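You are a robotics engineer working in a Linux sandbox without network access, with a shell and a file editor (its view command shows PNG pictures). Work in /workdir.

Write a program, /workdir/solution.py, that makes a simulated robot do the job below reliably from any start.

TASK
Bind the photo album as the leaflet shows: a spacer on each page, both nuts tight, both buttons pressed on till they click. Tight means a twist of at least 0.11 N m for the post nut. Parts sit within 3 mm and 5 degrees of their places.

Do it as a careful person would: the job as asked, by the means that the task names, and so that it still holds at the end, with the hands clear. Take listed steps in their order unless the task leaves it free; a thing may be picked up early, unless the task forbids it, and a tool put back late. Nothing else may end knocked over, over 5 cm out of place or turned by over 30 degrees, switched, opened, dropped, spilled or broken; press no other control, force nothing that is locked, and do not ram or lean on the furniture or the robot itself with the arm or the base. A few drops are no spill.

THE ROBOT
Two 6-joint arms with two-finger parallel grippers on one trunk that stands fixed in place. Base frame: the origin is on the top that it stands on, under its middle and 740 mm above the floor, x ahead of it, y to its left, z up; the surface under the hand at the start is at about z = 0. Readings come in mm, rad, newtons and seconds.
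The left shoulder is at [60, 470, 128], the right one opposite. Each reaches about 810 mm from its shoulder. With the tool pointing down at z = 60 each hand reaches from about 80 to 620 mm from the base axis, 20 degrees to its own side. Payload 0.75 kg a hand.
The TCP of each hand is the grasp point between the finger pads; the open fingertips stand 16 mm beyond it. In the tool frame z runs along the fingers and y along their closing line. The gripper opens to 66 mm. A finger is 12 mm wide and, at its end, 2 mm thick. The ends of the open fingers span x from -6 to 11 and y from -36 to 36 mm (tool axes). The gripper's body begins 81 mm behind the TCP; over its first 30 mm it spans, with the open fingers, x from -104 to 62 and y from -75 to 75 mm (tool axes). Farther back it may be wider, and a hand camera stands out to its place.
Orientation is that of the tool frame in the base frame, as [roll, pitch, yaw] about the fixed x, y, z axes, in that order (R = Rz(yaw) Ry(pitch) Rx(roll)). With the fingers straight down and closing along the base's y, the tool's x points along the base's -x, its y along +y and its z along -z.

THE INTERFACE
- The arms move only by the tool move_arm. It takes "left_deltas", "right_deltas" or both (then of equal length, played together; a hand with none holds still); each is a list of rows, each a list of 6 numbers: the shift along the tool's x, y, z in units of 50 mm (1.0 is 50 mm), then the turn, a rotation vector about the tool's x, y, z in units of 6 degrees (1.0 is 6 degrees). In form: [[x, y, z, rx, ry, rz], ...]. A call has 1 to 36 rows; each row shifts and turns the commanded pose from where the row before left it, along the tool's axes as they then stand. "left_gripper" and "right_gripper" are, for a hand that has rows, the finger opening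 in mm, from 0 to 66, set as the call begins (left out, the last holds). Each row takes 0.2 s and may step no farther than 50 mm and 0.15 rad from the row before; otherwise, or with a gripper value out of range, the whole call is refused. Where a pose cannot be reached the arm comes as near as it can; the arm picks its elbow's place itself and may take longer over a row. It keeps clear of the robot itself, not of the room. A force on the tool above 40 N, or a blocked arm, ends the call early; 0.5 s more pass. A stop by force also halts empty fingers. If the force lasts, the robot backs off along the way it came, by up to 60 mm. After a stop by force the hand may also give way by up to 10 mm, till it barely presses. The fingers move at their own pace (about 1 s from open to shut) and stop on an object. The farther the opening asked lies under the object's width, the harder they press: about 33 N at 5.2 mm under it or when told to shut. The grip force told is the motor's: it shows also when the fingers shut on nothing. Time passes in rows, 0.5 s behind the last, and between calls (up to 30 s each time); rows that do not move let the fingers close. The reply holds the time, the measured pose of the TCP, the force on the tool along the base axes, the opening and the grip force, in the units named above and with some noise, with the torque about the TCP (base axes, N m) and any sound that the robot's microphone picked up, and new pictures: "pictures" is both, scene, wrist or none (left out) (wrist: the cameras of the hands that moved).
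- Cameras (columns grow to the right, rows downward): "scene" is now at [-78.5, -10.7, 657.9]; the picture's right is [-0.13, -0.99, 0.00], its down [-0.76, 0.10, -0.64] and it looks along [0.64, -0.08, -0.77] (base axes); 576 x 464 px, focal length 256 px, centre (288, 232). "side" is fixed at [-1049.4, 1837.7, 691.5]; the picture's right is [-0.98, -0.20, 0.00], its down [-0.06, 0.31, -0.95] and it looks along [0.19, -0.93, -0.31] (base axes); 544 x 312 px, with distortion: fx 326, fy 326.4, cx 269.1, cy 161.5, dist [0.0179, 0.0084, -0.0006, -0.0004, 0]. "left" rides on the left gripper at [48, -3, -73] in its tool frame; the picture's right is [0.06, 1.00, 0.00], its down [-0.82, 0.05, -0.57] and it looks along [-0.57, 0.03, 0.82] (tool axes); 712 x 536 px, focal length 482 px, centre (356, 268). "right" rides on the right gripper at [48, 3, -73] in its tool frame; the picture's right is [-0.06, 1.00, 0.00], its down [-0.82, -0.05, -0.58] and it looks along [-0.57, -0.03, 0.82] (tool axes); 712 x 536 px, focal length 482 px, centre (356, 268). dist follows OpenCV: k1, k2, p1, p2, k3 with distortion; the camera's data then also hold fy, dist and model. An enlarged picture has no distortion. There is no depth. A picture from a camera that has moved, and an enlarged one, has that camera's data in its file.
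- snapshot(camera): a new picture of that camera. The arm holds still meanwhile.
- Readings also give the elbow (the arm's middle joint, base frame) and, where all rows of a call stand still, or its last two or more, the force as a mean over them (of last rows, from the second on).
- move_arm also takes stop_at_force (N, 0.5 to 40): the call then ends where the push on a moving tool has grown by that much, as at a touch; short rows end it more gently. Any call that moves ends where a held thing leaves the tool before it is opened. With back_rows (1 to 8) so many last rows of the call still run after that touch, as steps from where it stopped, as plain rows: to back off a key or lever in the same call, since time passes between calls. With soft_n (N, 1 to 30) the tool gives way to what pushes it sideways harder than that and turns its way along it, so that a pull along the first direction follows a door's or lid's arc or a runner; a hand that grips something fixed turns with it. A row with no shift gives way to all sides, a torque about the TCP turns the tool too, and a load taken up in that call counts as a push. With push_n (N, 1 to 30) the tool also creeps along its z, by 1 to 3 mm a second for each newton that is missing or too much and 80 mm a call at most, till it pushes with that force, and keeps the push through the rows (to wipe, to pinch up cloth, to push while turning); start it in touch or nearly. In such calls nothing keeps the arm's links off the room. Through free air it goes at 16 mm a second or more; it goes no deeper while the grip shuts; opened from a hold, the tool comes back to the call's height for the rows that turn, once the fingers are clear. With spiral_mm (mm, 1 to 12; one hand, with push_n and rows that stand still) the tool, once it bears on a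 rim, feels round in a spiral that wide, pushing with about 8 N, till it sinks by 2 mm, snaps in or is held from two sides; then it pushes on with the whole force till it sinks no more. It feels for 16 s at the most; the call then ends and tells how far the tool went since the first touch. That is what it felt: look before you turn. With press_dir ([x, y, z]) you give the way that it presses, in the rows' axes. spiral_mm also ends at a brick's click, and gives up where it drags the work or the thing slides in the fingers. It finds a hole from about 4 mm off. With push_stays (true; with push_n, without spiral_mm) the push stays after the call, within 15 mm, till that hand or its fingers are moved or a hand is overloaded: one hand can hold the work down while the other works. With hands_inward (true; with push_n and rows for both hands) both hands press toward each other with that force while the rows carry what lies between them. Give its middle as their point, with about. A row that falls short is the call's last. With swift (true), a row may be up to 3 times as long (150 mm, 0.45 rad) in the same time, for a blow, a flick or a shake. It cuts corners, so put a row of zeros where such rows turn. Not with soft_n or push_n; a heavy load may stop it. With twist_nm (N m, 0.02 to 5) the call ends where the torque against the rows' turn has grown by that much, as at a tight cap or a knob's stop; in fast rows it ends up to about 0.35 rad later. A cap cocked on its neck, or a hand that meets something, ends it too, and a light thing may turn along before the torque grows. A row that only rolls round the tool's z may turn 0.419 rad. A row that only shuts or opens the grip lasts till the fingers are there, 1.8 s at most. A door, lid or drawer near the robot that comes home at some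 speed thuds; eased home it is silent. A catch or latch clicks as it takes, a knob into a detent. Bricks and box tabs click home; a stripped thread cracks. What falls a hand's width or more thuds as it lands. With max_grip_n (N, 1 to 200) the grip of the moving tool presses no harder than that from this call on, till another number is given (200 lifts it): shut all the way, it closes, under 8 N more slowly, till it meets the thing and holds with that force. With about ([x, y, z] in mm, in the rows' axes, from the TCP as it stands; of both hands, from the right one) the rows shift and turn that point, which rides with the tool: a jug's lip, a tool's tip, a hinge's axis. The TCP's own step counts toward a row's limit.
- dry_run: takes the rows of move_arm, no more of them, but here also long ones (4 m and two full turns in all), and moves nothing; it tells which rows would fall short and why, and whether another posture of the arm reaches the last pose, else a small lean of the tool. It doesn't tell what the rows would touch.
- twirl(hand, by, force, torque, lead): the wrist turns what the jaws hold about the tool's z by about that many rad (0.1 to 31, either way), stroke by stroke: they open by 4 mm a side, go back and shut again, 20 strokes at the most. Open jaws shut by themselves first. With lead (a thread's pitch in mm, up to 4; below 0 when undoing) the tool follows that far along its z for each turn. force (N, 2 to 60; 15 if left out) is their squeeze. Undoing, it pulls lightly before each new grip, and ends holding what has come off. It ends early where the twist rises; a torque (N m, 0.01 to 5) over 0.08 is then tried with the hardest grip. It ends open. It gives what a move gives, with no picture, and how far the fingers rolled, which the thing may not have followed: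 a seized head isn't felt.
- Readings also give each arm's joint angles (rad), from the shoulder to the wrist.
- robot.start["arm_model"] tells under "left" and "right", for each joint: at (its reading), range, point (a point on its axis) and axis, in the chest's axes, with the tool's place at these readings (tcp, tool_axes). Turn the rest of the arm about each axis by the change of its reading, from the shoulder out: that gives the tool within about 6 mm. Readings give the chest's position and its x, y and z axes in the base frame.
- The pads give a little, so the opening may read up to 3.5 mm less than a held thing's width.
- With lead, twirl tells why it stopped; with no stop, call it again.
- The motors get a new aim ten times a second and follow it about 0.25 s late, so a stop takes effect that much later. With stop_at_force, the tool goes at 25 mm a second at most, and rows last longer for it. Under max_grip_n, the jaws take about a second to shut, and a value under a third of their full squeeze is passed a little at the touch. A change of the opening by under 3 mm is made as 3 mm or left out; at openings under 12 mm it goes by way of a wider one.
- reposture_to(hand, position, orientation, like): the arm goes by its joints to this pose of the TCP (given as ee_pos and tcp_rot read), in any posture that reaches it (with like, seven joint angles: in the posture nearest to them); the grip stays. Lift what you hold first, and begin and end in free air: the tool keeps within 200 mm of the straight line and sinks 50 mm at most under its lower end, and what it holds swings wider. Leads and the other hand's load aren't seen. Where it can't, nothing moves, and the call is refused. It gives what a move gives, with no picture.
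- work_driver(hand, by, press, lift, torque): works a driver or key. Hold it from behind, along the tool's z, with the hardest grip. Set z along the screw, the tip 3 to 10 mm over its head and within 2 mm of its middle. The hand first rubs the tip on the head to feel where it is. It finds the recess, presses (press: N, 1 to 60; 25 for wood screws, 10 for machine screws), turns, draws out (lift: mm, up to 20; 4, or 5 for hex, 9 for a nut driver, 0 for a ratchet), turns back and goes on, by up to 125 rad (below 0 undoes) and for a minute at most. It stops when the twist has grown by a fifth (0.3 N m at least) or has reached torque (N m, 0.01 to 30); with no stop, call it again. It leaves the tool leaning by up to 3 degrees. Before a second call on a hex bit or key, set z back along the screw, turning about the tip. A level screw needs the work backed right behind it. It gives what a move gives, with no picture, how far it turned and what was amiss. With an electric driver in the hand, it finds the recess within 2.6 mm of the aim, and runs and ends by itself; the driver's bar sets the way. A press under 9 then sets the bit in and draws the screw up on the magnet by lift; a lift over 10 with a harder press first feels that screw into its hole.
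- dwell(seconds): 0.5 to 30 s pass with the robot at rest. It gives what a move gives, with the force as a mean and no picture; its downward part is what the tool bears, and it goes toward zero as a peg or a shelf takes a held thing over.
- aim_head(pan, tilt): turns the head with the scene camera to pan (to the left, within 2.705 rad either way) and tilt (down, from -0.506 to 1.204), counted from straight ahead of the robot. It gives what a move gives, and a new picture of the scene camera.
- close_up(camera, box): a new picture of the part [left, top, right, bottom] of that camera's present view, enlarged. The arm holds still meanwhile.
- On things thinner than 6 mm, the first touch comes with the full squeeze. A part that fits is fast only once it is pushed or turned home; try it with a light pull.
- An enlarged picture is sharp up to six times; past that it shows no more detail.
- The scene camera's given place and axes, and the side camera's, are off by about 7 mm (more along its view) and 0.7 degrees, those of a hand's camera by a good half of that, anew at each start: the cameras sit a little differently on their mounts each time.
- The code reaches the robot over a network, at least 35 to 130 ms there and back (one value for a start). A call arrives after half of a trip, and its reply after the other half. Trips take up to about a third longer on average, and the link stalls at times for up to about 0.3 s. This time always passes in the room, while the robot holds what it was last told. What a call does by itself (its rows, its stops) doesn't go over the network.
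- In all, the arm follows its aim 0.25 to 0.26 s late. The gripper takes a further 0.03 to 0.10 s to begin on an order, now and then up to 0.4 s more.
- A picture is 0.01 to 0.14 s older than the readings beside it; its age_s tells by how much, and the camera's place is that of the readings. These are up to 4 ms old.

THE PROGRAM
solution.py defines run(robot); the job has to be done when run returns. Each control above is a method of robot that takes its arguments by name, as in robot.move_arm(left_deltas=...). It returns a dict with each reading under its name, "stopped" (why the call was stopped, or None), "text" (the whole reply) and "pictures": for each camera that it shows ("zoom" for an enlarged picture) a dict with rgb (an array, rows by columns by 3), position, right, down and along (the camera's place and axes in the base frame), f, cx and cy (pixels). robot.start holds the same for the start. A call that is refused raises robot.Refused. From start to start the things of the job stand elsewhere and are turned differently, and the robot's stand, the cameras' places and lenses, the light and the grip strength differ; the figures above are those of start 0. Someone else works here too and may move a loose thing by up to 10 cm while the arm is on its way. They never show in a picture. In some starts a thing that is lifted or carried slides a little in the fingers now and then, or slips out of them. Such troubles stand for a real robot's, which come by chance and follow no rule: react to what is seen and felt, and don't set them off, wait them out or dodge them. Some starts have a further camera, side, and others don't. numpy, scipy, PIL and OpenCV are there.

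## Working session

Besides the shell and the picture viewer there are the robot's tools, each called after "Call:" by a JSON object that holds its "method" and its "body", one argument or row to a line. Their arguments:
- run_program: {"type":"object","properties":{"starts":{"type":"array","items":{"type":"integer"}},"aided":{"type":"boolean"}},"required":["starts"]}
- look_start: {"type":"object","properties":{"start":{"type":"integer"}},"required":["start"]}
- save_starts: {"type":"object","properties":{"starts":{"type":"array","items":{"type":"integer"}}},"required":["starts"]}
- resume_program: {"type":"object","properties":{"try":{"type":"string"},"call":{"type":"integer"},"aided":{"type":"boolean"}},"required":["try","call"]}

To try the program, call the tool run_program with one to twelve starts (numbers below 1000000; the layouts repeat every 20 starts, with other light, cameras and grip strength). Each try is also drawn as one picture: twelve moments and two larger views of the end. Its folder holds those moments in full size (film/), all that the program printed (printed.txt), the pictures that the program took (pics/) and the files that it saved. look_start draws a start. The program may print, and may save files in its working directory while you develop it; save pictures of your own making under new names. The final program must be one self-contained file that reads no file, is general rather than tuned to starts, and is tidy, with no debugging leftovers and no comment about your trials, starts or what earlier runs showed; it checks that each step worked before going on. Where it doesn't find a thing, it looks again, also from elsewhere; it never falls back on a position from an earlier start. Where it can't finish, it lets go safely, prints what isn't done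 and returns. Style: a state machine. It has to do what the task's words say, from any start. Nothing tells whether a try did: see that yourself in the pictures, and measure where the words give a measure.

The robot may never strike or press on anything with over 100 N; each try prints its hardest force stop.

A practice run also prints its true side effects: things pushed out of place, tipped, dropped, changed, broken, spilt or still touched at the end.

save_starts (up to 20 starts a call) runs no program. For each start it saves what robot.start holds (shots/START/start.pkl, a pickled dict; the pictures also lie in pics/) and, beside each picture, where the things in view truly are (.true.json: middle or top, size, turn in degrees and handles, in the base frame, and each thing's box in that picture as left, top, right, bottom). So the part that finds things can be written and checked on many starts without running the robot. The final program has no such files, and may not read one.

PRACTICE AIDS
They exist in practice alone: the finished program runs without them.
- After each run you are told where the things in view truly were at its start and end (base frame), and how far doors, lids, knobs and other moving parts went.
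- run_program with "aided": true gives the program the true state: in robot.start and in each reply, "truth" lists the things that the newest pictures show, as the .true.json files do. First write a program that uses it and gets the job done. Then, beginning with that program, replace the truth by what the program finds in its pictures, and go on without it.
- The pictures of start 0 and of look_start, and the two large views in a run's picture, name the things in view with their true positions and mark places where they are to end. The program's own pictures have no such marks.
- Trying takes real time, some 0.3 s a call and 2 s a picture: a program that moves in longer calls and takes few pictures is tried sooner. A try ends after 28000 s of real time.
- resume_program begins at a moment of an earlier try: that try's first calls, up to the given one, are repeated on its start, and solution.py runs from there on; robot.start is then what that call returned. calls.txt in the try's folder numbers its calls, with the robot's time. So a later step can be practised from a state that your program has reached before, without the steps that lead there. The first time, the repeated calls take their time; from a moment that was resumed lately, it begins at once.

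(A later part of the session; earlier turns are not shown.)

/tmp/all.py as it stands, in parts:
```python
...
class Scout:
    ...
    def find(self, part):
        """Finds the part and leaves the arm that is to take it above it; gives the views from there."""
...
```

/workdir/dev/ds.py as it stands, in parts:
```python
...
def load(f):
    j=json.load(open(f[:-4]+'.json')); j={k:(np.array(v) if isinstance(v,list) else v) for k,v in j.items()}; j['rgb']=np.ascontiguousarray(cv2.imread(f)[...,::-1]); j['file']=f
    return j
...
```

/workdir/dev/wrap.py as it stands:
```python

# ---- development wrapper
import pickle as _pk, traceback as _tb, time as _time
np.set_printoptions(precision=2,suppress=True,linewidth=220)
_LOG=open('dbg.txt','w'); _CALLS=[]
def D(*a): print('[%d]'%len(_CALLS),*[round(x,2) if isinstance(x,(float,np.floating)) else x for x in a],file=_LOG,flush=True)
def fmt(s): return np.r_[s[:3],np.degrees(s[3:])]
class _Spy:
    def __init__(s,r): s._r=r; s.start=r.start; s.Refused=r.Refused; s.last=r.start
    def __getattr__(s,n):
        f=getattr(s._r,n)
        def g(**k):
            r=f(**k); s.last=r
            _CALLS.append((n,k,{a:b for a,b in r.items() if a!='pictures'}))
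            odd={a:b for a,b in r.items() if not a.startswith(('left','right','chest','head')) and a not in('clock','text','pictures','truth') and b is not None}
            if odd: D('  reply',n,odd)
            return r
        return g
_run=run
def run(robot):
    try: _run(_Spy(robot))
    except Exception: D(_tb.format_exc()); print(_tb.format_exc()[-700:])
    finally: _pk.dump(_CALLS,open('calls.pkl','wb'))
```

```bash
cd /workdir; grep -h "DROP\|TRUE\|UPRIGHT\| set " runs/030_start{2,4,12,15}/dbg.txt | cut -c1-150; echo; python3 - <<'E'
import pickle
for s in (4,12,7):
    C=pickle.load(open('runs/030_start%d/calls.pkl'%s,'rb')); n=0
    for i,(nm,k,r) in enumerate(C):
        if 'out of reach' in r['text'] and n<5:
            n+=1; h='left' if 'left_deltas' in k else 'right'
            j=r['text'].find('out of reach'); print(s,i,nm,len(k[h+'_deltas']),r[h+'_joint angles'],r[h+'_ee_pos'],r['text'][max(0,j-100):j+220].replace('\n',' '))
st=pickle.load(open('shots/0/start.pkl','rb')); print(st['arm_model']['left']['range'])
E
```

```text
[48] TRUE the yellow button PICK mine 0 0 [132.0, -256.0, 6.0]
[59] UPRIGHT the yellow button setbacks 0
[70] set [ 0.61 -0.1  -0.09] [ 0.3 -2.1  5.9] 179.43 0.19 0.02
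[75] TRUE the yellow button PICK mine 0 0 [171.0, -16.0, 6.0]
[86] UPRIGHT the yellow button setbacks 1
[99] set [-1.06  0.74  0.24] [-0.1  2.5  5.3] 178.73 0.55 0.02
[104] TRUE the yellow button PICK mine 0 0 [230.0, 7.0, 6.0]
[116] UPRIGHT the yellow button setbacks 1
[128] set [-0.5  -0.45 -0.37] [ 0.6 -0.1  9.1] 179.95 0.29 0.01
[133] TRUE the yellow button PICK mine 0 0 [170.0, -17.0, 6.0]
[145] UPRIGHT the yellow button setbacks 1
[158] TRUE the left nut PICK mine 0 0 [298.0, 344.0, 14.0]
[169] UPRIGHT the left nut setbacks 0
[171] DROP the left nut 91.2 [191.04  15.46 137.6 ]
[178] TRUE the left nut PICK mine 90 90 [193.0, 10.0, 10.0]
[199] set [ 0.36 -0.15  2.92] [-1.9  2.8  6.4] 144.9 35.08 1.78
[203] TRUE the left nut PICK mine 0 0 [157.0, 13.0, 7.0]
[215] UPRIGHT the left nut setbacks 1
[217] DROP the left nut 95.92 [192.39  18.38 131.26]
[230] TRUE the left nut PICK mine 178 180 [174.0, 94.0, 7.0]
[251] set [ 0.36 -1.04  0.98] [-0.9  0.1  6.4] 132.37 100.34 0.04
[272] TRUE the left nut PICK mine 0 0 [211.0, 342.0, 7.0]
[286] TRUE the left nut PICK mine 0 0 [120.0, 333.0, 7.0]
[325] set [0.29 0.14 0.09] [ 1.  -2.3  5.6] 164.45 0.29 0.01
[330] TRUE the left nut PICK mine 0 0 [187.0, 32.0, 7.0]
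[341] UPRIGHT the left nut setbacks 3
[343] DROP the left nut 94.56 [191.11  17.33 133.75]
[355] TRUE the left nut PICK mine 0 0 [167.0, 128.0, 7.0]
[366] UPRIGHT the left nut setbacks 0
[62] TRUE the yellow button PICK mine 0 0 [153.0, -308.0, 6.0]
[73] UPRIGHT the yellow button setbacks 0
[85] set [-0.54 -0.15  0.43] [-1.7 -2.4  7.9] 178.63 0.51 -0.04
[90] TRUE the yellow button PICK mine 0 0 [169.0, -24.0, 6.0]
[101] UPRIGHT the yellow button setbacks 1
[112] set [ 0.79 -0.42 -0.01] [-0.4 -1.2  1.9] 178.73 0.75 -0.05
[118] TRUE the yellow button PICK mine 0 0 [170.0, -25.0, 6.0]
[129] UPRIGHT the yellow button setbacks 1
[131] DROP the yellow button 91.63 [188.53 -16.99 136.25]
[144] TRUE the yellow button PICK mine 175 180 [187.0, -45.0, 6.0]
[197] set [1.52 2.21 2.36] [ 1.5 -0.1  6.5] 131.62 97.98 0.12
[215] TRUE the yellow button FINISH mine 0 180 [159.0, -8.0, 6.0]
[264] TRUE the left nut PICK mine 0 0 [299.0, 363.0, 14.0]
[275] UPRIGHT the left nut setbacks 0
[287] set [-0.13 -0.15  1.43] [-1.7  1.8 10.1] 179.11 0.06 -0.01
[292] TRUE the left nut PICK mine 0 0 [215.0, 25.0, 7.0]
[304] UPRIGHT the left nut setbacks 1
[316] set [ 0.04 -0.65  1.29] [ 1.8 -1.7  9.1] 178.88 0.57 -0.02
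[321] TRUE the left nut PICK mine 0 0 [215.0, 25.0, 7.0]
[332] UPRIGHT the left nut setbacks 1
[344] set [ 0.25 -0.56  1.17] [-1.   4.1  7.1] 179.5 0.09 -0.02
[349] TRUE the left nut PICK mine 0 0 [216.0, 25.0, 7.0]
[361] UPRIGHT the left nut setbacks 1
[48] TRUE the yellow button PICK mine 0 0 [120.0, -223.0, 6.0]
[59] UPRIGHT the yellow button setbacks 0
[70] set [-0.01 -0.3   0.25] [-0.4 -0.7  5.6] 179.25 0.32 0.08
[74] TRUE the yellow button PICK mine 0 0 [155.0, -13.0, 6.0]
[86] UPRIGHT the yellow button setbacks 1
[97] set [-0.06 -0.08  0.23] [ 0.1 -1.5  5.3] 179.54 0.08 0.09
[101] TRUE the yellow button PICK mine 0 0 [170.0, -38.0, 6.0]
[112] UPRIGHT the yellow button setbacks 1
[123] set [-0.04  0.65  0.55] [0.3 2.4 8.6] 178.57 0.79 0.09
[127] TRUE the yellow button PICK mine 0 0 [155.0, -13.0, 6.0]
[138] UPRIGHT the yellow button setbacks 1
[150] TRUE the left nut PICK mine 0 0 [296.0, 358.0, 14.0]
[161] UPRIGHT the left nut setbacks 0
[163] DROP the left nut 93.98 [192.72  12.84 106.65]
[173] TRUE the left nut PICK mine 178 180 [201.0, 4.0, 7.0]
[49] TRUE the yellow button PICK mine 0 0 [238.0, -480.0, 13.0]
[70] UPRIGHT the yellow button setbacks 0
[81] set [ 0.06 -0.03 -0.33] [-0.5 -2.4  1.3] 179.03 0.41 -0.03
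[86] TRUE the yellow button PICK mine 0 0 [141.0, 5.0, 6.0]
[97] UPRIGHT the yellow button setbacks 1
[108] set [-0.14  0.43  0.03] [ 0.2 -0.1  2.8] 179.25 0.35 -0.04
[112] TRUE the yellow button PICK mine 0 0 [141.0, 6.0, 6.0]
[124] UPRIGHT the yellow button setbacks 1
[135] set [-0.18  0.51 -0.16] [-0.2  1.2  2.4] 178.74 0.36 -0.04
[140] TRUE the yellow button PICK mine 0 0 [141.0, 7.0, 6.0]
[151] UPRIGHT the yellow button setbacks 1
[163] TRUE the left nut PICK mine 0 0 [300.0, 373.0, 14.0]
[174] UPRIGHT the left nut setbacks 0
[176] DROP the left nut 92.57 [192.62  18.28 133.19]
[183] TRUE the left nut PICK mine 90 90 [190.0, 14.0, 10.0]
[204] set [ 0.39 -1.07  3.47] [-2.4  2.9  7.4] 145.07 35.76 1.76
[209] TRUE the left nut PICK mine 0 0 [201.0, 40.0, 7.0]
[224] TRUE the left nut PICK mine 0 0 [212.0, 48.0, 7.0]
[235] UPRIGHT the left nut setbacks 2
[237] DROP the left nut 94.33 [191.94  19.39 118.75]
[258] TRUE the left nut PICK mine 0 0 [117.0, 207.0, 7.0]
[269] UPRIGHT the left nut setbacks 0
[271] DROP the left nut 90.0 [188.79  15.92 111.87]
[277] TRUE the left nut PICK mine 90 90 [185.0, 12.0, 10.0]
[297] set [0.61 0.03 3.24] [-0.1 -2.2  7.1] 145.03 35.14 -0.0
[302] TRUE the left nut PICK mine 0 0 [188.0, 25.0, 7.0]
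[313] UPRIGHT the left nut setbacks 1

4 74 move_arm 14 [1.297, 0.056, 0.0, 2.166, -0.401, 0.035, 0.44] [189.3, -18.6, 116.5] gles: [1.297, 0.056, 0.0, 2.166, -0.401, 0.035, 0.44] right_elbow: [81.0, -397.0, 423.9] right hand out of reach, approached as far as the arm can: row 9 (row 9: the arm can't take that pose from this posture; short by 1.0 mm and 0.122 rad) right joints allow a turn about the tool's z of: [3.142, -4.363] chest position
4 102 move_arm 14 [1.292, 0.059, 0.0, 2.162, -0.251, 0.024, 0.295] [191.2, -16.9, 117.0] les: [1.292, 0.059, 0.0, 2.162, -0.251, 0.024, 0.295] right_elbow: [80.9, -395.9, 424.1] right hand out of reach, approached as far as the arm can: row 9 (row 9: the arm can't take that pose from this posture; short by 1.0 mm and 0.14 rad) right joints allow a turn about the tool's z of: [3.665, -5.236] chest position:
4 158 move_arm 6 [1.372, 0.113, 0.0, 2.149, -0.199, 0.007, 0.25] [155.0, -2.4, 100.1] gles: [1.372, 0.113, 0.0, 2.149, -0.199, 0.007, 0.25] right_elbow: [78.0, -379.1, 418.8] right hand out of reach, approached as far as the arm can: row 3 (row 3: the arm can't take that pose from this posture; short by 17.0 mm and 0.0 rad) right joints allow a turn about the tool's z of: [3.142, -6.109] chest position:
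4 162 move_arm 5 [1.356, 0.023, 0.0, 2.236, -0.335, 0.023, 0.389] [157.5, -30.8, 106.0] les: [1.356, 0.023, 0.0, 2.236, -0.335, 0.023, 0.389] right_elbow: [74.1, -405.0, 427.2] right hand out of reach, approached as far as the arm can: row 2 (row 2: the arm can't take that pose from this posture; short by 15.0 mm and 0.0 rad) right joints allow a turn about the tool's z of: [2.793, -5.061] chest position:
4 168 move_arm 4 [1.367, 0.042, 0.0, 2.234, -0.438, 0.026, 0.49] [153.1, -30.3, 97.8] gles: [1.367, 0.042, 0.0, 2.234, -0.438, 0.026, 0.49] right_elbow: [74.8, -399.0, 425.0] right hand out of reach, approached as far as the arm can: row 1 (row 1: the arm can't take that pose from this posture; short by 4.0 mm and 0.0 rad) right joints allow a turn about the tool's z of: [2.793, -4.887] chest position: 
12 60 move_arm 14 [1.241, 0.047, 0.0, 2.182, 0.625, 0.07, -0.74] [202.2, -30.8, 110.3] ngles: [1.241, 0.047, 0.0, 2.182, 0.625, 0.07, -0.74] right_elbow: [84.0, -399.9, 425.0] right hand out of reach, approached as far as the arm can: row 9 (row 9: the arm can't take that pose from this posture; short by 2.0 mm and 0.122 rad) right joints allow a turn about the tool's z of: [4.189, -2.443] chest position
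12 87 move_arm 14 [1.237, 0.021, 0.0, 2.176, 0.747, 0.082, -0.862] [201.2, -28.5, 124.8] les: [1.237, 0.021, 0.0, 2.176, 0.747, 0.082, -0.862] right_elbow: [81.2, -407.9, 427.1] right hand out of reach, approached as far as the arm can: row 9 (row 9: the arm can't take that pose from this posture; short by 2.0 mm and 0.122 rad) right joints allow a turn about the tool's z of: [4.189, -2.269] chest position
12 113 move_arm 14 [1.246, 0.024, 0.0, 2.182, 0.457, 0.086, -0.576] [199.8, -32.0, 118.5] les: [1.246, 0.024, 0.0, 2.182, 0.457, 0.086, -0.576] right_elbow: [80.8, -407.1, 427.0] right hand out of reach, approached as far as the arm can: row 9 (row 9: the arm can't take that pose from this posture; short by 2.0 mm and 0.105 rad) right joints allow a turn about the tool's z of: [3.84, -2.618] chest position:
12 164 move_arm 14 [1.258, 0.138, 0.0, 2.143, -0.354, -0.026, 0.298] [206.2, 10.4, 94.8] ngles: [1.258, 0.138, 0.0, 2.143, -0.354, -0.026, 0.298] left_elbow: [91.0, 375.0, 416.9] left hand out of reach, approached as far as the arm can: row 6 (row 6: the arm can't take that pose from this posture; short by 1.0 mm and 0.052 rad) right_ee_pos: [262.7, -353.1, 190.2] right_tcp_rot: [-3.095, -0.039, -3.087] ri
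12 165 move_arm 5 [1.258, 0.124, 0.0, 2.143, -0.459, -0.023, 0.394] [206.0, 10.9, 101.0] ngles: [1.258, 0.124, 0.0, 2.143, -0.459, -0.023, 0.394] left_elbow: [88.9, 379.0, 417.8] left hand out of reach, approached as far as the arm can: row 3 (row 3: the arm can't take that pose from this posture; short by 6.0 mm and 0.0 rad) right_ee_pos: [262.7, -353.1, 190.2] right_tcp_rot: [-3.095, -0.039, -3.087] righ
7 60 move_arm 14 [1.316, 0.061, 0.0, 2.149, -0.691, 0.065, 0.675] [186.7, -14.4, 118.7] les: [1.316, 0.061, 0.0, 2.149, -0.691, 0.065, 0.675] right_elbow: [79.9, -395.0, 424.0] right hand out of reach, approached as far as the arm can: row 9 (row 9: the arm can't take that pose from this posture; short by 1.0 mm and 0.122 rad) right joints allow a turn about the tool's z of: [2.443, -4.189] chest position
7 87 move_arm 14 [1.312, 0.03, 0.0, 2.155, -0.672, 0.054, 0.67] [187.0, -16.0, 131.5] ngles: [1.312, 0.03, 0.0, 2.155, -0.672, 0.054, 0.67] right_elbow: [77.2, -403.9, 426.0] right hand out of reach, approached as far as the arm can: row 9 (row 9: the arm can't take that pose from this posture; short by 1.0 mm and 0.122 rad) right joints allow a turn about the tool's z of: [2.443, -4.189] chest position
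7 115 move_arm 13 [1.312, 0.054, 0.0, 2.155, -0.696, 0.047, 0.691] [186.6, -14.8, 120.7] les: [1.312, 0.054, 0.0, 2.155, -0.696, 0.047, 0.691] right_elbow: [79.0, -397.1, 424.0] right hand out of reach, approached as far as the arm can: row 8 (row 8: the arm can't take that pose from this posture; short by 1.0 mm and 0.07 rad) right joints allow a turn about the tool's z of: [2.618, -4.363] chest position:
7 165 move_arm 14 [1.271, 0.061, 0.0, 2.157, 0.578, 0.042, -0.59] [195.1, 17.5, 116.9]  angles: [1.271, 0.061, 0.0, 2.157, 0.578, 0.042, -0.59] left_elbow: [82.9, 396.0, 424.1] left hand out of reach, approached as far as the arm can: row 9 (row 9: the arm can't take that pose from this posture; short by 2.0 mm and 0.14 rad) right_ee_pos: [247.9, -330.2, 192.3] right_tcp_rot: [3.126, 0.035, 3.138] right_
7 193 move_arm 14 [1.258, 0.068, 0.0, 2.155, 0.702, 0.056, -0.721] [198.3, 19.2, 113.5] angles: [1.258, 0.068, 0.0, 2.155, 0.702, 0.056, -0.721] left_elbow: [84.9, 394.2, 423.0] left hand out of reach, approached as far as the arm can: row 9 (row 9: the arm can't take that pose from this posture; short by 3.0 mm and 0.122 rad) right_ee_pos: [248.1, -330.3, 193.3] right_tcp_rot: [3.124, 0.039, 3.136] right
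[[-3.05433, 3.05433], [-1.81514, 1.22173], [0.0, 0.0], [0.03491, 3.10669], [-3.05433, 3.05433], [-1.8326, 2.19911], [-3.05433, 3.05433]]
```

```bash
cd /workdir; python3 - <<'E'
import pickle,glob
print([ (d[5:], min(min(r[h+'_joint angles'][5] for h in('left','right')) for n,k,r in pickle.load(open(d+'/calls.pkl','rb')) if 'left_joint angles' in r)) for d in sorted(glob.glob('runs/027_*'))])
for s,i in((2,251),(4,197)):
    r=pickle.load(open('runs/030_start%d/calls.pkl'%s,'rb'))[i-1][2]; print(r['left_joint angles'],r['right_joint angles'])
E
sed -n '/^\[230\]/,/^\[272\]/p' runs/030_start2/dbg.txt | cut -c1-170; echo; sed -n '/^\[237\]/,/^\[258\]/p' runs/030_start15/dbg.txt | cut -c1-170; echo;  sed -n '/^\[131\]/,/^\[157\]/p' runs/030_start4/dbg.txt | cut -c1-170;  sed -n '/^\[197\]/,/^\[215\]/p' runs/030_start4/dbg.txt | cut -c1-170
```

```text
[('027_start38', 0.799), ('027_start41', 0.773), ('027_start43', 0.817), ('027_start45', 0.775), ('027_start46', 0.808), ('027_start48', 0.721), ('027_start51', 0.3), ('027_start53', 0.644), ('027_start54', 0.845), ('027_start56', 0.822), ('027_start57', 0.744), ('027_start59', 0.803)]
[1.372, 0.29, 0.0, 2.229, -0.019, -0.23, 0.037] [0.672, -0.422, 0.0, 2.101, 0.016, 1.456, 0.649]
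[0.628, -0.407, 0.0, 2.108, 0.024, 1.442, 0.613] [1.377, 0.25, 0.0, 2.295, 0.183, -0.264, -0.113]
[230]   outline 0.74 137 0.29 [175.48  87.     9.88] 0.65 False
[230] examine the left nut [173.39  87.44  15.  ] -> 0.93 172 1.0 yellow [175.7   87.27   0.32] 178.37 -0.02
[230] TRUE the left nut PICK mine 178 180 [174.0, 94.0, 7.0]
[230] == PICK the left nut clock 438.2
[231]   reply dry_run {'every row is in reach': ''}
[231] grasp [3.99 3.99 6.   6.   6.   5.99 5.98 3.97 3.96 3.94 3.93 5.93 5.92 5.92 5.92 3.92 3.93 3.94 3.95 4.72 4.72 4.71 4.71 4.7  4.69 4.69 4.68 4.68 4.67 4.68 4.68 4.
[234] last look 1.0 52 [-0.38  0.08  1.1   0.05  0.38 -0.  ]
[235]     sink [ 0.78 -0.85 19.68] [ 0.5 -1.7  2.7]
[236]     sink [ 0.4   0.33 12.8 ] [ 0.1 -2.3  2.7]
[237]     sink [0.45 0.11 8.02] [ 0.3 -0.5  3.1]
[238]     sink [-0.54 -0.58  5.1 ] [ 1.  -1.6  2.2]
[239]     sink [-0.37 -0.19  1.9 ] [-0.6 -1.1  2.9]
[240]     sink [-0.08 -0.2   1.22] [1.1 0.8 8. ]
[240] down [-0.08 -0.2   1.22] [1.1 0.8 8. ]
[241] shut 19.2 14.3 [0.55 0.09 1.09]
[241]     rise from [183.48  91.56  16.22] 36.22 [ 3.5 -1.1  9.3] [ 10.09 -13.02 -17.97   2.96  -0.02   1.81]
[242]     rise [186.11  89.18  43.08] [ 0.   0.  -4.2]
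[243] == SET_DOWN the left nut clock 457.5
[244] spot [0.16 0.31 0.12 0.17 0.35 0.12 0.17 0.34 0.1  0.16 0.31 0.08 0.12 0.22 0.06 0.09 0.17 0.05 0.05 0.11 0.06] [159.06   0.     0.  ]
[247]     sink [ 1.96  0.3  11.51] [-1.1  0.4  2. ]
[248]     sink [0.68 0.69 6.57] [ 0.  -0.1  2.5]
[249]     sink [-0.37 -1.81  5.21] [-0.4 -1.1  2.6]
[250]     sink [-0.31 -0.04  0.85] [ 0.5 -0.9  2.3]
[251]     sink [ 0.36 -1.04  0.98] [-0.9  0.1  6.4]
[251] set [ 0.36 -1.04  0.98] [-0.9  0.1  6.4] 132.37 100.34 0.04
[251]     rise from [157.91   6.11  22.52] 52.52 [-0.9  0.1  6.4] [-17.84  -0.32  -5.55   0.03  -2.17   0.02]
[252]     rise [158.19   8.23  53.56] [-1.1  0.8 -5.9]
[252] == LOCATE the left nut clock 472.2
[255]   outline 0.6 80 0.34 [157.36   3.4    9.98] 94.04 False
[255] examine the left nut [159.06   0.    13.  ] -> 0.6 80 0.34 yellow [157.36   3.4    9.98] 94.04 17.0
[262]   outline 0.59 80 0.56 [160.79  -5.46   9.75] 91.04 False
[262] examine the left nut [158.06  -4.    15.  ] -> 0.59 80 0.56 orange [160.79  -5.46   9.75] 91.04 15.55
[265]   outline 0.41 81 0.52 [297.01 118.61  15.61] 100.2 False
[265] examine the left nut [293.06 115.    15.  ] -> 0.41 81 0.52 orange [297.01 118.61  15.61] 100.2 -93.81
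[267]   outline 0.41 55 0.5 [158.15  -0.07  25.29] 71.57 False
[267] examine the left nut [151.06 -21.    64.  ] -> 0.41 55 0.5 kraft [158.15  -0.07  25.29] 71.57 12.56
[269]   outline 0.0 0 0.0 [0. 0. 0.] 0.0 False
[269] examine the left nut [175.06 -27.    64.  ] -> 0.0 0 0.0 None [0. 0. 0.] 0.0 0.0
[272]   outline 0.96 174 1.0 [206.4  335.52  14.24] 1.09 False

[237] DROP the left nut 94.33 [191.94  19.39 118.75]
[238]   reply move_arm {'heard': 'thud'}
[239] == RECOVER the left nut clock 444.8
[239]     rise from [189.65  20.3  123.55] 148.55 [-1.2  6.7 -1.5] [ 0.54  0.5  -7.97 -0.02 -0.77 -0.06]
[240]     rise [190.15  20.05 147.62] [ 1.3 -0.1 -2.7]
[240] == LOCATE the left nut clock 446.6
[243]   outline 0.0 0 0.0 [0. 0. 0.] 0.0 False
[243] examine the left nut [188.86  23.02  21.  ] -> 0.0 0 0.0 None [0. 0. 0.] 0.0 0.0
[249]   outline 0.57 112 0.81 [167.78  99.68  14.1 ] 14.35 False
[249] examine the left nut [165.86 100.02  15.  ] -> 0.57 112 0.81 kraft [167.78  99.68  14.1 ] 14.35 0.07
[252]   outline 0.42 85 0.42 [307.47 143.6   15.81] 95.43 False
[252] examine the left nut [304.86 143.02  15.  ] -> 0.42 85 0.42 orange [307.47 143.6   15.81] 95.43 178.75
[255]   outline 0.46 86 0.6 [165.93 101.97  22.28] 27.02 False
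[255] examine the left nut [151.86 101.02  64.  ] -> 0.46 86 0.6 kraft [165.93 101.97  22.28] 27.02 3.37
[258]   outline 0.88 160 0.96 [119.69 197.78  14.24] 2.37 False

[131] DROP the yellow button 91.63 [188.53 -16.99 136.25]
[132]   reply move_arm {'heard': 'thud'}
[133] == RECOVER the yellow button clock 306.5
[133]     rise from [191.51 -16.48 118.79] 143.79 [-2.2 -7.1 -1.2] [ 0.14  0.1  -8.88 -0.05 -0.87 -0.01]
[134]     rise [191.24 -16.7  142.51] [-0.4  0.9 -3.9]
[135]     rise [191.45 -16.41 145.81] [-1.1  0.1 -4.1]
[135] == LOCATE the yellow button clock 309.3
[138]   outline 0.0 0 0.0 [0. 0. 0.] 0.0 False
[138] examine the yellow button [191.09 -17.96  18.3 ] -> 0.0 0 0.0 None [0. 0. 0.] 0.0 0.0
[144]   outline 0.96 138 1.0 [190.49 -45.7    4.92] 2.51 False
[144] examine the yellow button [188.09 -49.46  12.3 ] -> 1.0 133 1.0 yellow [190.7  -45.83   0.83] 175.48 0.09
[144] TRUE the yellow button PICK mine 175 180 [187.0, -45.0, 6.0]
[144] == PICK the yellow button clock 328.8
[145]   reply dry_run {'every row is in reach': ''}
[145] grasp [3.88 3.86 5.85 5.85 5.85 5.87 5.89 5.92 5.95 3.97 4.01 4.04 4.06 6.07 6.06 6.05 6.03 4.   3.97 4.65 4.64 4.64 4.63 4.62 4.62 4.61 4.61 4.6  4.59 4.6  4.61 4.
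[148] last look 1.0 48 [ 0.14 -0.11 -2.36  0.26 -0.53 -0.  ]
[149]     sink [-0.45  1.74 16.24] [0.8 0.9 3.4]
[150]     sink [0.91 0.04 8.8 ] [1.7 0.6 2.9]
[151]     sink [-0.67 -0.49  4.95] [-0.4  0.4  1.9]
[152]     sink [-0.82 -0.36  2.19] [0.1 0.3 2.9]
[153]     sink [-0.88 -0.07  0.9 ] [-0.8 -3.8  6.2]
[153] down [-0.88 -0.07  0.9 ] [-0.8 -3.8  6.2]
[154] shut 24.8 20.4 [1.37 1.41 0.71]
[154]     rise from [195.44 -51.83  15.8 ] 35.8 [1.5 0.7 5.5] [ 13.59   6.33 -11.6   -1.46   1.61  -0.98]
[155]     rise [194.46 -51.93  38.87] [ 0.3 -0.8 -3.7]
[156] == SET_DOWN the yellow button clock 346.2
[157] spot [0.25 0.17 0.4  0.28 0.16 0.38 0.22 0.14 0.36 0.17 0.11 0.3  0.13 0.08 0.21 0.08 0.06 0.15 0.05 0.07 0.11] [158.31   0.     0.  ]
[197]     sink [1.52 2.21 2.36] [ 1.5 -0.1  6.5]
[197] set [1.52 2.21 2.36] [ 1.5 -0.1  6.5] 131.62 97.98 0.12
[197]     rise from [157.91 -30.51  25.3 ] 55.3 [ 1.5 -0.1  6.5] [-17.49   1.03  -4.93  -0.18  -2.16   0.12]
[198]     rise [156.3  -31.38  56.36] [-0.3  0.  -4.1]
[198] == LOCATE the yellow button clock 416.5
[202]   outline 0.0 0 0.0 [0. 0. 0.] 0.0 False
[202] examine the yellow button [158.31 -25.    10.3 ] -> 0.0 0 0.0 None [0. 0. 0.] 0.0 0.0
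[209] SETBACK a place is out of the reach of the right hand
[209] == RECOVER the yellow button clock 431.0
[209]     rise from [152.62 -29.2   92.34] 117.34 [ 0.   4.6 -2.2] [-5.88  0.98 -1.04 -0.21 -0.63  0.02]
[210]     rise [151.86 -29.68  96.47] [-0.8  1.4 -1. ]
[211]     rise [152.25 -29.25  99.29] [-2.3  0.5 -2.5]
[212]     rise [151.91 -29.35 101.19] [-0.9  2.2 -1.4]
[213]     rise [151.67 -29.38 103.47] [-2.3  1.1 -1.3]
[214]     rise [151.9  -29.32 103.92] [-3.4  1.2 -1.6]
[215]     rise [153.91 -31.29 109.76] [-2.4  0.6 -1.6]
```

```bash
cd /workdir; ls; wc -l src/*.py; cat dev/build.sh
```

```text
__pycache__
bak
dev
pics
runs
shots
solution.py
src
start0
v
  107 src/10_geom.py
  132 src/20_shapes.py
  308 src/30_vision.py
   83 src/40_body.py
  251 src/50_arm.py
  291 src/60_scout.py
  445 src/70_binder.py
 1617 total
#!/bin/sh
# dev/build.sh [final]
cd /workdir
if [ "$1" = final ]; then cat src/[1-7]*.py | grep -v '  #D$' > solution.py; else cat src/[1-7]*.py dev/wrap.py > solution.py; fi
python3 -m py_compile solution.py && wc -l solution.py
```

```bash
cd /workdir; cat src/10_geom.py src/20_shapes.py src/40_body.py
```

```text
"""Binds the photo album: pages and spacers, the front cover, two nuts and two buttons.

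Lengths are in mm and angles in rad. A pose is a 4 x 4 matrix in the base frame.
"""
import itertools
from dataclasses import dataclass
from enum import Enum, auto

import cv2
import numpy as np
from numpy.linalg import inv, norm
from scipy.ndimage import gaussian_filter1d
from scipy.optimize import least_squares
from scipy.spatial.transform import Rotation

DEG = np.pi / 180
UP = np.array([0.0, 0.0, 1.0])


class Setback(Exception):
    """A step has not worked."""


class OutOfReach(Setback):
    def __init__(self, hand):
        super().__init__('a place is out of the reach of the %s hand' % hand)


# ---------------------------------------------------------------- poses

def pose_of(position=(0, 0, 0), rotation=np.eye(3)):
    pose = np.eye(4)
    pose[:3, :3], pose[:3, 3] = rotation, position
    return pose


def rotation_of(vector):
    return cv2.Rodrigues(np.asarray(vector, float))[0]


def rotvec_of(rotation):
    return Rotation.from_matrix(rotation[:3, :3]).as_rotvec()


def shift(x=0, y=0, z=0):
    return pose_of((x, y, z))


def turn(x=0, y=0, z=0):
    return pose_of(rotation=rotation_of((x, y, z)))


def step_pose(step):
    """The pose of six numbers: a shift and a rotation vector."""
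    return pose_of(step[:3], rotation_of(step[3:]))


def step_between(a, b):
    """The six numbers that lead from pose a to pose b, in the axes of a."""
    relative = inv(a) @ b
    return np.r_[relative[:3, 3], rotvec_of(relative)]


def apply(pose, points):
    return np.asarray(points, float) @ pose[:3, :3].T + pose[:3, 3]


def nearest_rotation(matrix):
    u, _, vt = np.linalg.svd(matrix)
    return u @ vt


def level(position, yaw=0.0):
    """The pose of a thing that lies flat."""
    return pose_of(position) @ turn(z=yaw)


def pointing_down(position, yaw):
    """The pose of a tool with its fingers straight down and its x along the given bearing."""
    return level(position, yaw) @ np.diag([1.0, -1.0, -1.0, 1.0])


def yaw_of(pose):
    return np.arctan2(pose[1, 0], pose[0, 0])


def tilt_of(pose):
    return np.arccos(np.clip(pose[2, 2], -1, 1))


def wrapped(angle):
    return (angle + np.pi) % (2 * np.pi) - np.pi


def levelled(pose):
    return level(pose[:3, 3], yaw_of(pose))


def apart(a, b):
    """How far two poses lie from each other, seen from above."""
    return norm(a[:2, 3] - b[:2, 3])


def spread(across, height, tilt, yaw):
    """Standard deviations of the six numbers of a step."""
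    return np.array([across, across, height, tilt * DEG, tilt * DEG, yaw * DEG], float)


# ---------------------------------------------------------------- the things

COLOURS = {
    'white': (215, 207, 190), 'kraft': (155, 123, 82), 'brass': (208, 170, 76),
    'red': (166, 50, 52), 'orange': (210, 122, 45), 'yellow': (203, 160, 42), 'green': (87, 140, 72),
    'purple': (100, 65, 125), 'teal': (58, 146, 144),
}
PAGE_COLOURS = ('red', 'orange', 'yellow', 'green', 'purple')      # in the leaflet's order
HOLE_X, HOLE_Y = 60.0, 22.0     # the holes and posts, from the middle of a page
STUD_X, STUD_Y = 58.0, -11.0    # the studs, from the middle of the cover
BUTTON_HOLES = 3.8              # the four holes in a button's face, from its middle
BACK_Z, POST_Z = 22.0, 60.0     # heights of the back cover's face and of the post tips
COVER_Z, STUD_Z = 51.0, 55.5    # heights of the front cover's face on the pile and of its studs
BOARD_Z, RACK_Z = 8.0, 16.5     # heights of the boards and of the racks on them
ALL_ROUND = np.arange(0, 360, 5) * DEG


def edge_row(point, outward, span, white=False, facing=(-1, 1), key=False, below=False):
    """One place on an edge.

    outward leads off the thing's colour (off white, if white), span is half of the stretch that is
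    read, and the edge shows while the sine at which it faces the camera lies within facing. Key
    places are those that fix where the thing is along its length. Those marked below show when
    the camera sees the thing's underside.
    """
    return np.r_[point, outward, span * np.cross(outward, UP), white, facing, key, below]


def rectangle(x, y, z, half_x, half_y, sign=1, pitch=7.0, **kind):
    rows = []
    for side in (1, -1):
        for u in np.linspace(4 - half_x, half_x - 4, int(2 * half_x / pitch)):
            rows.append(edge_row((x + u, y + side * half_y, z), (0, side * sign, 0), 2.5, **kind))
        for v in np.linspace(4 - half_y, half_y - 4, max(3, int(2 * half_y / pitch))):
            rows.append(edge_row((x + side * half_x, y + v, z), (side * sign, 0, 0), 2.0, **kind))
    return rows


def circle(x, y, z, radius, count, sign=1, **kind):
    ways = [np.array([np.cos(a), np.sin(a), 0]) for a in np.arange(count) * 2 * np.pi / count]
    return [edge_row((x, y, z) + radius * way, sign * way, 0.12 * radius, **kind) for way in ways]


class Outline:
    """A rectangle, or a circle if it is as long as it is wide."""

    def __init__(self, length, width):
        self.length, self.width, self.round = length, width, length == width

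    def distance(self, x, y):
        """How far points lie outside it."""
        if self.round:
            return np.hypot(x, y) - self.width / 2
        return np.maximum(abs(x) - self.length / 2, abs(y) - self.width / 2)

    def beyond(self, pose, points):
        """How far points lie outside it when it is at that pose."""
        local = apply(inv(pose), points)
        return self.distance(local[..., 0], local[..., 1])


class Shape(Outline):
    """The edges of a thing and its coloured face.

    The origin is the middle of that face, and shading tells how far its tone may differ at an edge.
    The edges of a glossy thing are told by hue alone.
    """

    def __init__(self, rows, covers, length, width, height, hole_y=HOLE_Y, shading=0.6, glossy=False):
        super().__init__(length, width)
        rows = np.array(rows)
        self.points, self.outward, self.span = rows[:, 0:3], rows[:, 3:6], rows[:, 6:9]
        self.white, self.facing = rows[:, 9] > 0, rows[:, 10:12]
        self.key, self.below = rows[:, 12] > 0, rows[:, 13] > 0
        self.covers, self.height, self.shading, self.glossy = covers, height, shading, glossy
        self.yaws = [0.0] if self.round else ALL_ROUND
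        self.holes = np.array([(0, 0, -height)] if self.round else [(x, hole_y, -height) for x in (-HOLE_X, HOLE_X)])
        x, y = np.meshgrid(np.arange(-84, 85, 2.0), np.arange(-28, 29, 2.0))
        inner = np.all([covers(x + dx, y + dy) for dx in (-1.5, 1.5) for dy in (-1.5, 1.5)], axis=0)
        self.face = np.c_[x[inner], y[inner], 0 * x[inner]]

    def stencil(self, yaw, u, v):
        """Weights on the grid u, v that tell the face, turned by yaw, from what is around it."""
        x, y = u * np.cos(yaw) + v * np.sin(yaw), v * np.cos(yaw) - u * np.sin(yaw)
        face = self.covers(x, y)
        rest = ~face & (self.distance(x, y) < 6)
        weights = face / face.sum() - rest / rest.sum()
        for hole_x, hole_y, _ in self.holes if self.key.any() and not self.round else ():
            from_hole = np.hypot(x - hole_x, y - hole_y)
            hole, rim = from_hole < 3, (from_hole > 4) & (from_hole < 6.5)
            weights += 0.15 * (rim / rim.sum() - hole / hole.sum())
        return weights.astype(np.float32)


def within(x, y, half_x, half_y):
    return (abs(x) <= half_x) & (abs(y) <= half_y)


def punched(half_width, hole_y):
    rows = rectangle(0, 0, 0, 85, half_width, pitch=5, facing=(-1, 0.08))
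    for side in (1, -1):
        rows += circle(side * HOLE_X, hole_y, 0, 3.0, 24, sign=-1, facing=(-1, 0.1), key=True)
    return rows


def photos():
    rows = []
    for x in (-54, 0, 54):
        rows += rectangle(x, -6.5, 3, 24, 18.5, pitch=9, white=True)
        rows += rectangle(x, -6.5, 3, 22.5, 17, pitch=9, sign=-1, white=True)
    return rows


BACK = Shape(rectangle(0, 0, 0, 85, 29, pitch=5), lambda x, y: within(x, y, 85, 29), 170, 58, 4.0, shading=0.3)
PAGE = Shape(punched(29, HOLE_Y) + photos(),
             lambda x, y: within(x, y, 85, 29) & ~within(x, y + 6.5, 78, 18.5), 170, 58, 2.0)
COVER = Shape(punched(29, HOLE_Y) + rectangle(0, -7, 0, 32, 12, pitch=4, white=True),
              lambda x, y: within(x, y, 85, 29) & ~within(x, y + 7, 32, 12), 170, 58, 4.0)
SPACER = Shape(punched(7, 0), lambda x, y: within(x, y, 85, 7), 170, 14, 3.0, hole_y=0.0)
NUT = Shape(circle(0, 0, 0, 9.75, 36) + circle(0, 0, -10, 9.75, 36, facing=(0.2, 1))
            + circle(0, 0, 0, 2.7, 16, sign=-1, key=True)
            + circle(0, 0, -10, 9.75, 36, below=True) + circle(0, 0, 0, 9.75, 36, facing=(0.2, 1), below=True)
            + circle(0, 0, -13, 2.7, 16, sign=-1, key=True, below=True),
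            lambda x, y: (np.hypot(x, y) <= 10) & (np.hypot(x, y) > 2.7), 20, 20, 13.0)
BUTTON = Shape(circle(0, 0, 0, 12.6, 48, facing=(-1, 0)) + circle(0, 0, -4, 12.55, 48, facing=(0, 0.56))
               + circle(0, 0, -10.3, 9, 32, facing=(0.62, 1))
               + circle(0, 0, 0, 12.6, 48, facing=(0, 1), below=True)
               + circle(0, 0, -4, 12.55, 48, facing=(-0.56, 0), below=True)
               + circle(0, 0, -10.3, 9, 32, facing=(-1, -0.62), below=True),
               lambda x, y: np.hypot(x, y) <= 13, 26, 26, 10.3, glossy=True)
LEAFLET = Outline(400, 580)     # what the leaflet on its stand hides of the table

# ---------------------------------------------------------------- what the arm's readings mean

JOINTS = [0, 1, 3, 4, 5, 6]


class Chain:
    """The arm's kinematics as its readings have them."""

    def __init__(self, start, hand):
        model = start['arm_model'][hand]
        chest = pose_of(start['chest position'], nearest_rotation(np.array(start['chest axes'], float).T))
        self.zero, self.limits = np.array(model['at'])[JOINTS], np.array(model['range'])[JOINTS]
        self.points = apply(chest, np.array(model['point'])[JOINTS])
        axes = np.array(model['axis'])[JOINTS] @ chest[:3, :3].T
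        self.axes = axes / norm(axes, axis=1)[:, None]
        self.tool = chest @ pose_of(model['tcp'], nearest_rotation(np.array(model['tool_axes']).T))

    def forward(self, angles):
        """The tool's pose, and the points and axes of the joints."""
        pose, points, axes = np.eye(4), [], []
        for point, axis, angle in zip(self.points, self.axes, angles - self.zero):
            points.append(apply(pose, point))
            axes.append(pose[:3, :3] @ axis)
            rotation = rotation_of(axis * angle)
            pose = pose @ pose_of(point - rotation @ point, rotation)
        return pose @ self.tool, np.array(points), np.array(axes)

    def inverse(self, goal, angles, forward=None):
        """The joint angles, near the given ones, that bring the tool to the goal; None if there are none."""
        for _ in range(40):
            pose, points, axes = (forward or self.forward)(angles)
            jacobian = np.r_[np.cross(axes, pose[:3, 3] - points).T, axes.T]
            error = np.r_[goal[:3, 3] - pose[:3, 3], rotvec_of(goal[:3, :3] @ pose[:3, :3].T)]
            change = np.linalg.lstsq(jacobian, error, rcond=None)[0]
            if abs(change).max() < 1e-6:
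                return angles
            angles = angles + change * min(1.0, 0.3 / abs(change).max())
        return None


class Calibration:
    """Where the fingers and the camera truly are at given readings.

    Its numbers are the joints' offsets (6), their sag under weight (4), the error of the camera's
    mount (6) and of the arm's foot (5).
    """
    PRIOR = np.r_[0.03, 0.008, 0.01, 0.05, 0.035, 0.04, [0.003] * 4,
                  [5.0] * 3, [0.005] * 3, 15.0, 15.0, 1.5, 0.004, 0.004]

    def __init__(self, chain, mount):
        self.chain, self.nominal_mount = chain, mount
        self.numbers = np.zeros(len(self.PRIOR))

    def forward(self, angles):
        pose, points, axes = self.chain.forward(angles)
        levers = np.cross(axes, apply(pose, (0, 0, -120)) - points)[1:5, 2] / (-400, -300, -80, -80)
        errors = self.numbers[:6] + np.r_[0, self.numbers[6:10] * levers, 0]
        foot = self.chain.points[0]
        moved = pose_of(foot) @ step_pose(np.r_[self.numbers[16:21], 0]) @ pose_of(-foot)
        pose, points, axes = self.chain.forward(angles + errors)
        return moved @ pose, points, axes

    def tool(self, angles):
        return self.forward(angles)[0]

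    @property
    def mount(self):
        return step_pose(self.numbers[10:16]) @ self.nominal_mount

    def camera(self, angles):
        return self.tool(angles) @ self.mount

    def fit(self, records, album):
        """Fits the numbers to sightings of the back cover, which lies at the pose album; tells each one's misfit."""
        def residuals(scaled):
            self.numbers = scaled * self.PRIOR
            return np.concatenate([scaled] + [weight @ step_between(self.camera(angles) @ seen, album)
                                              for angles, seen, weight in records])

        result = least_squares(residuals, self.numbers / self.PRIOR, loss='soft_l1', f_scale=3)
        return norm(residuals(result.x)[len(result.x):].reshape(-1, 6), axis=1)
```

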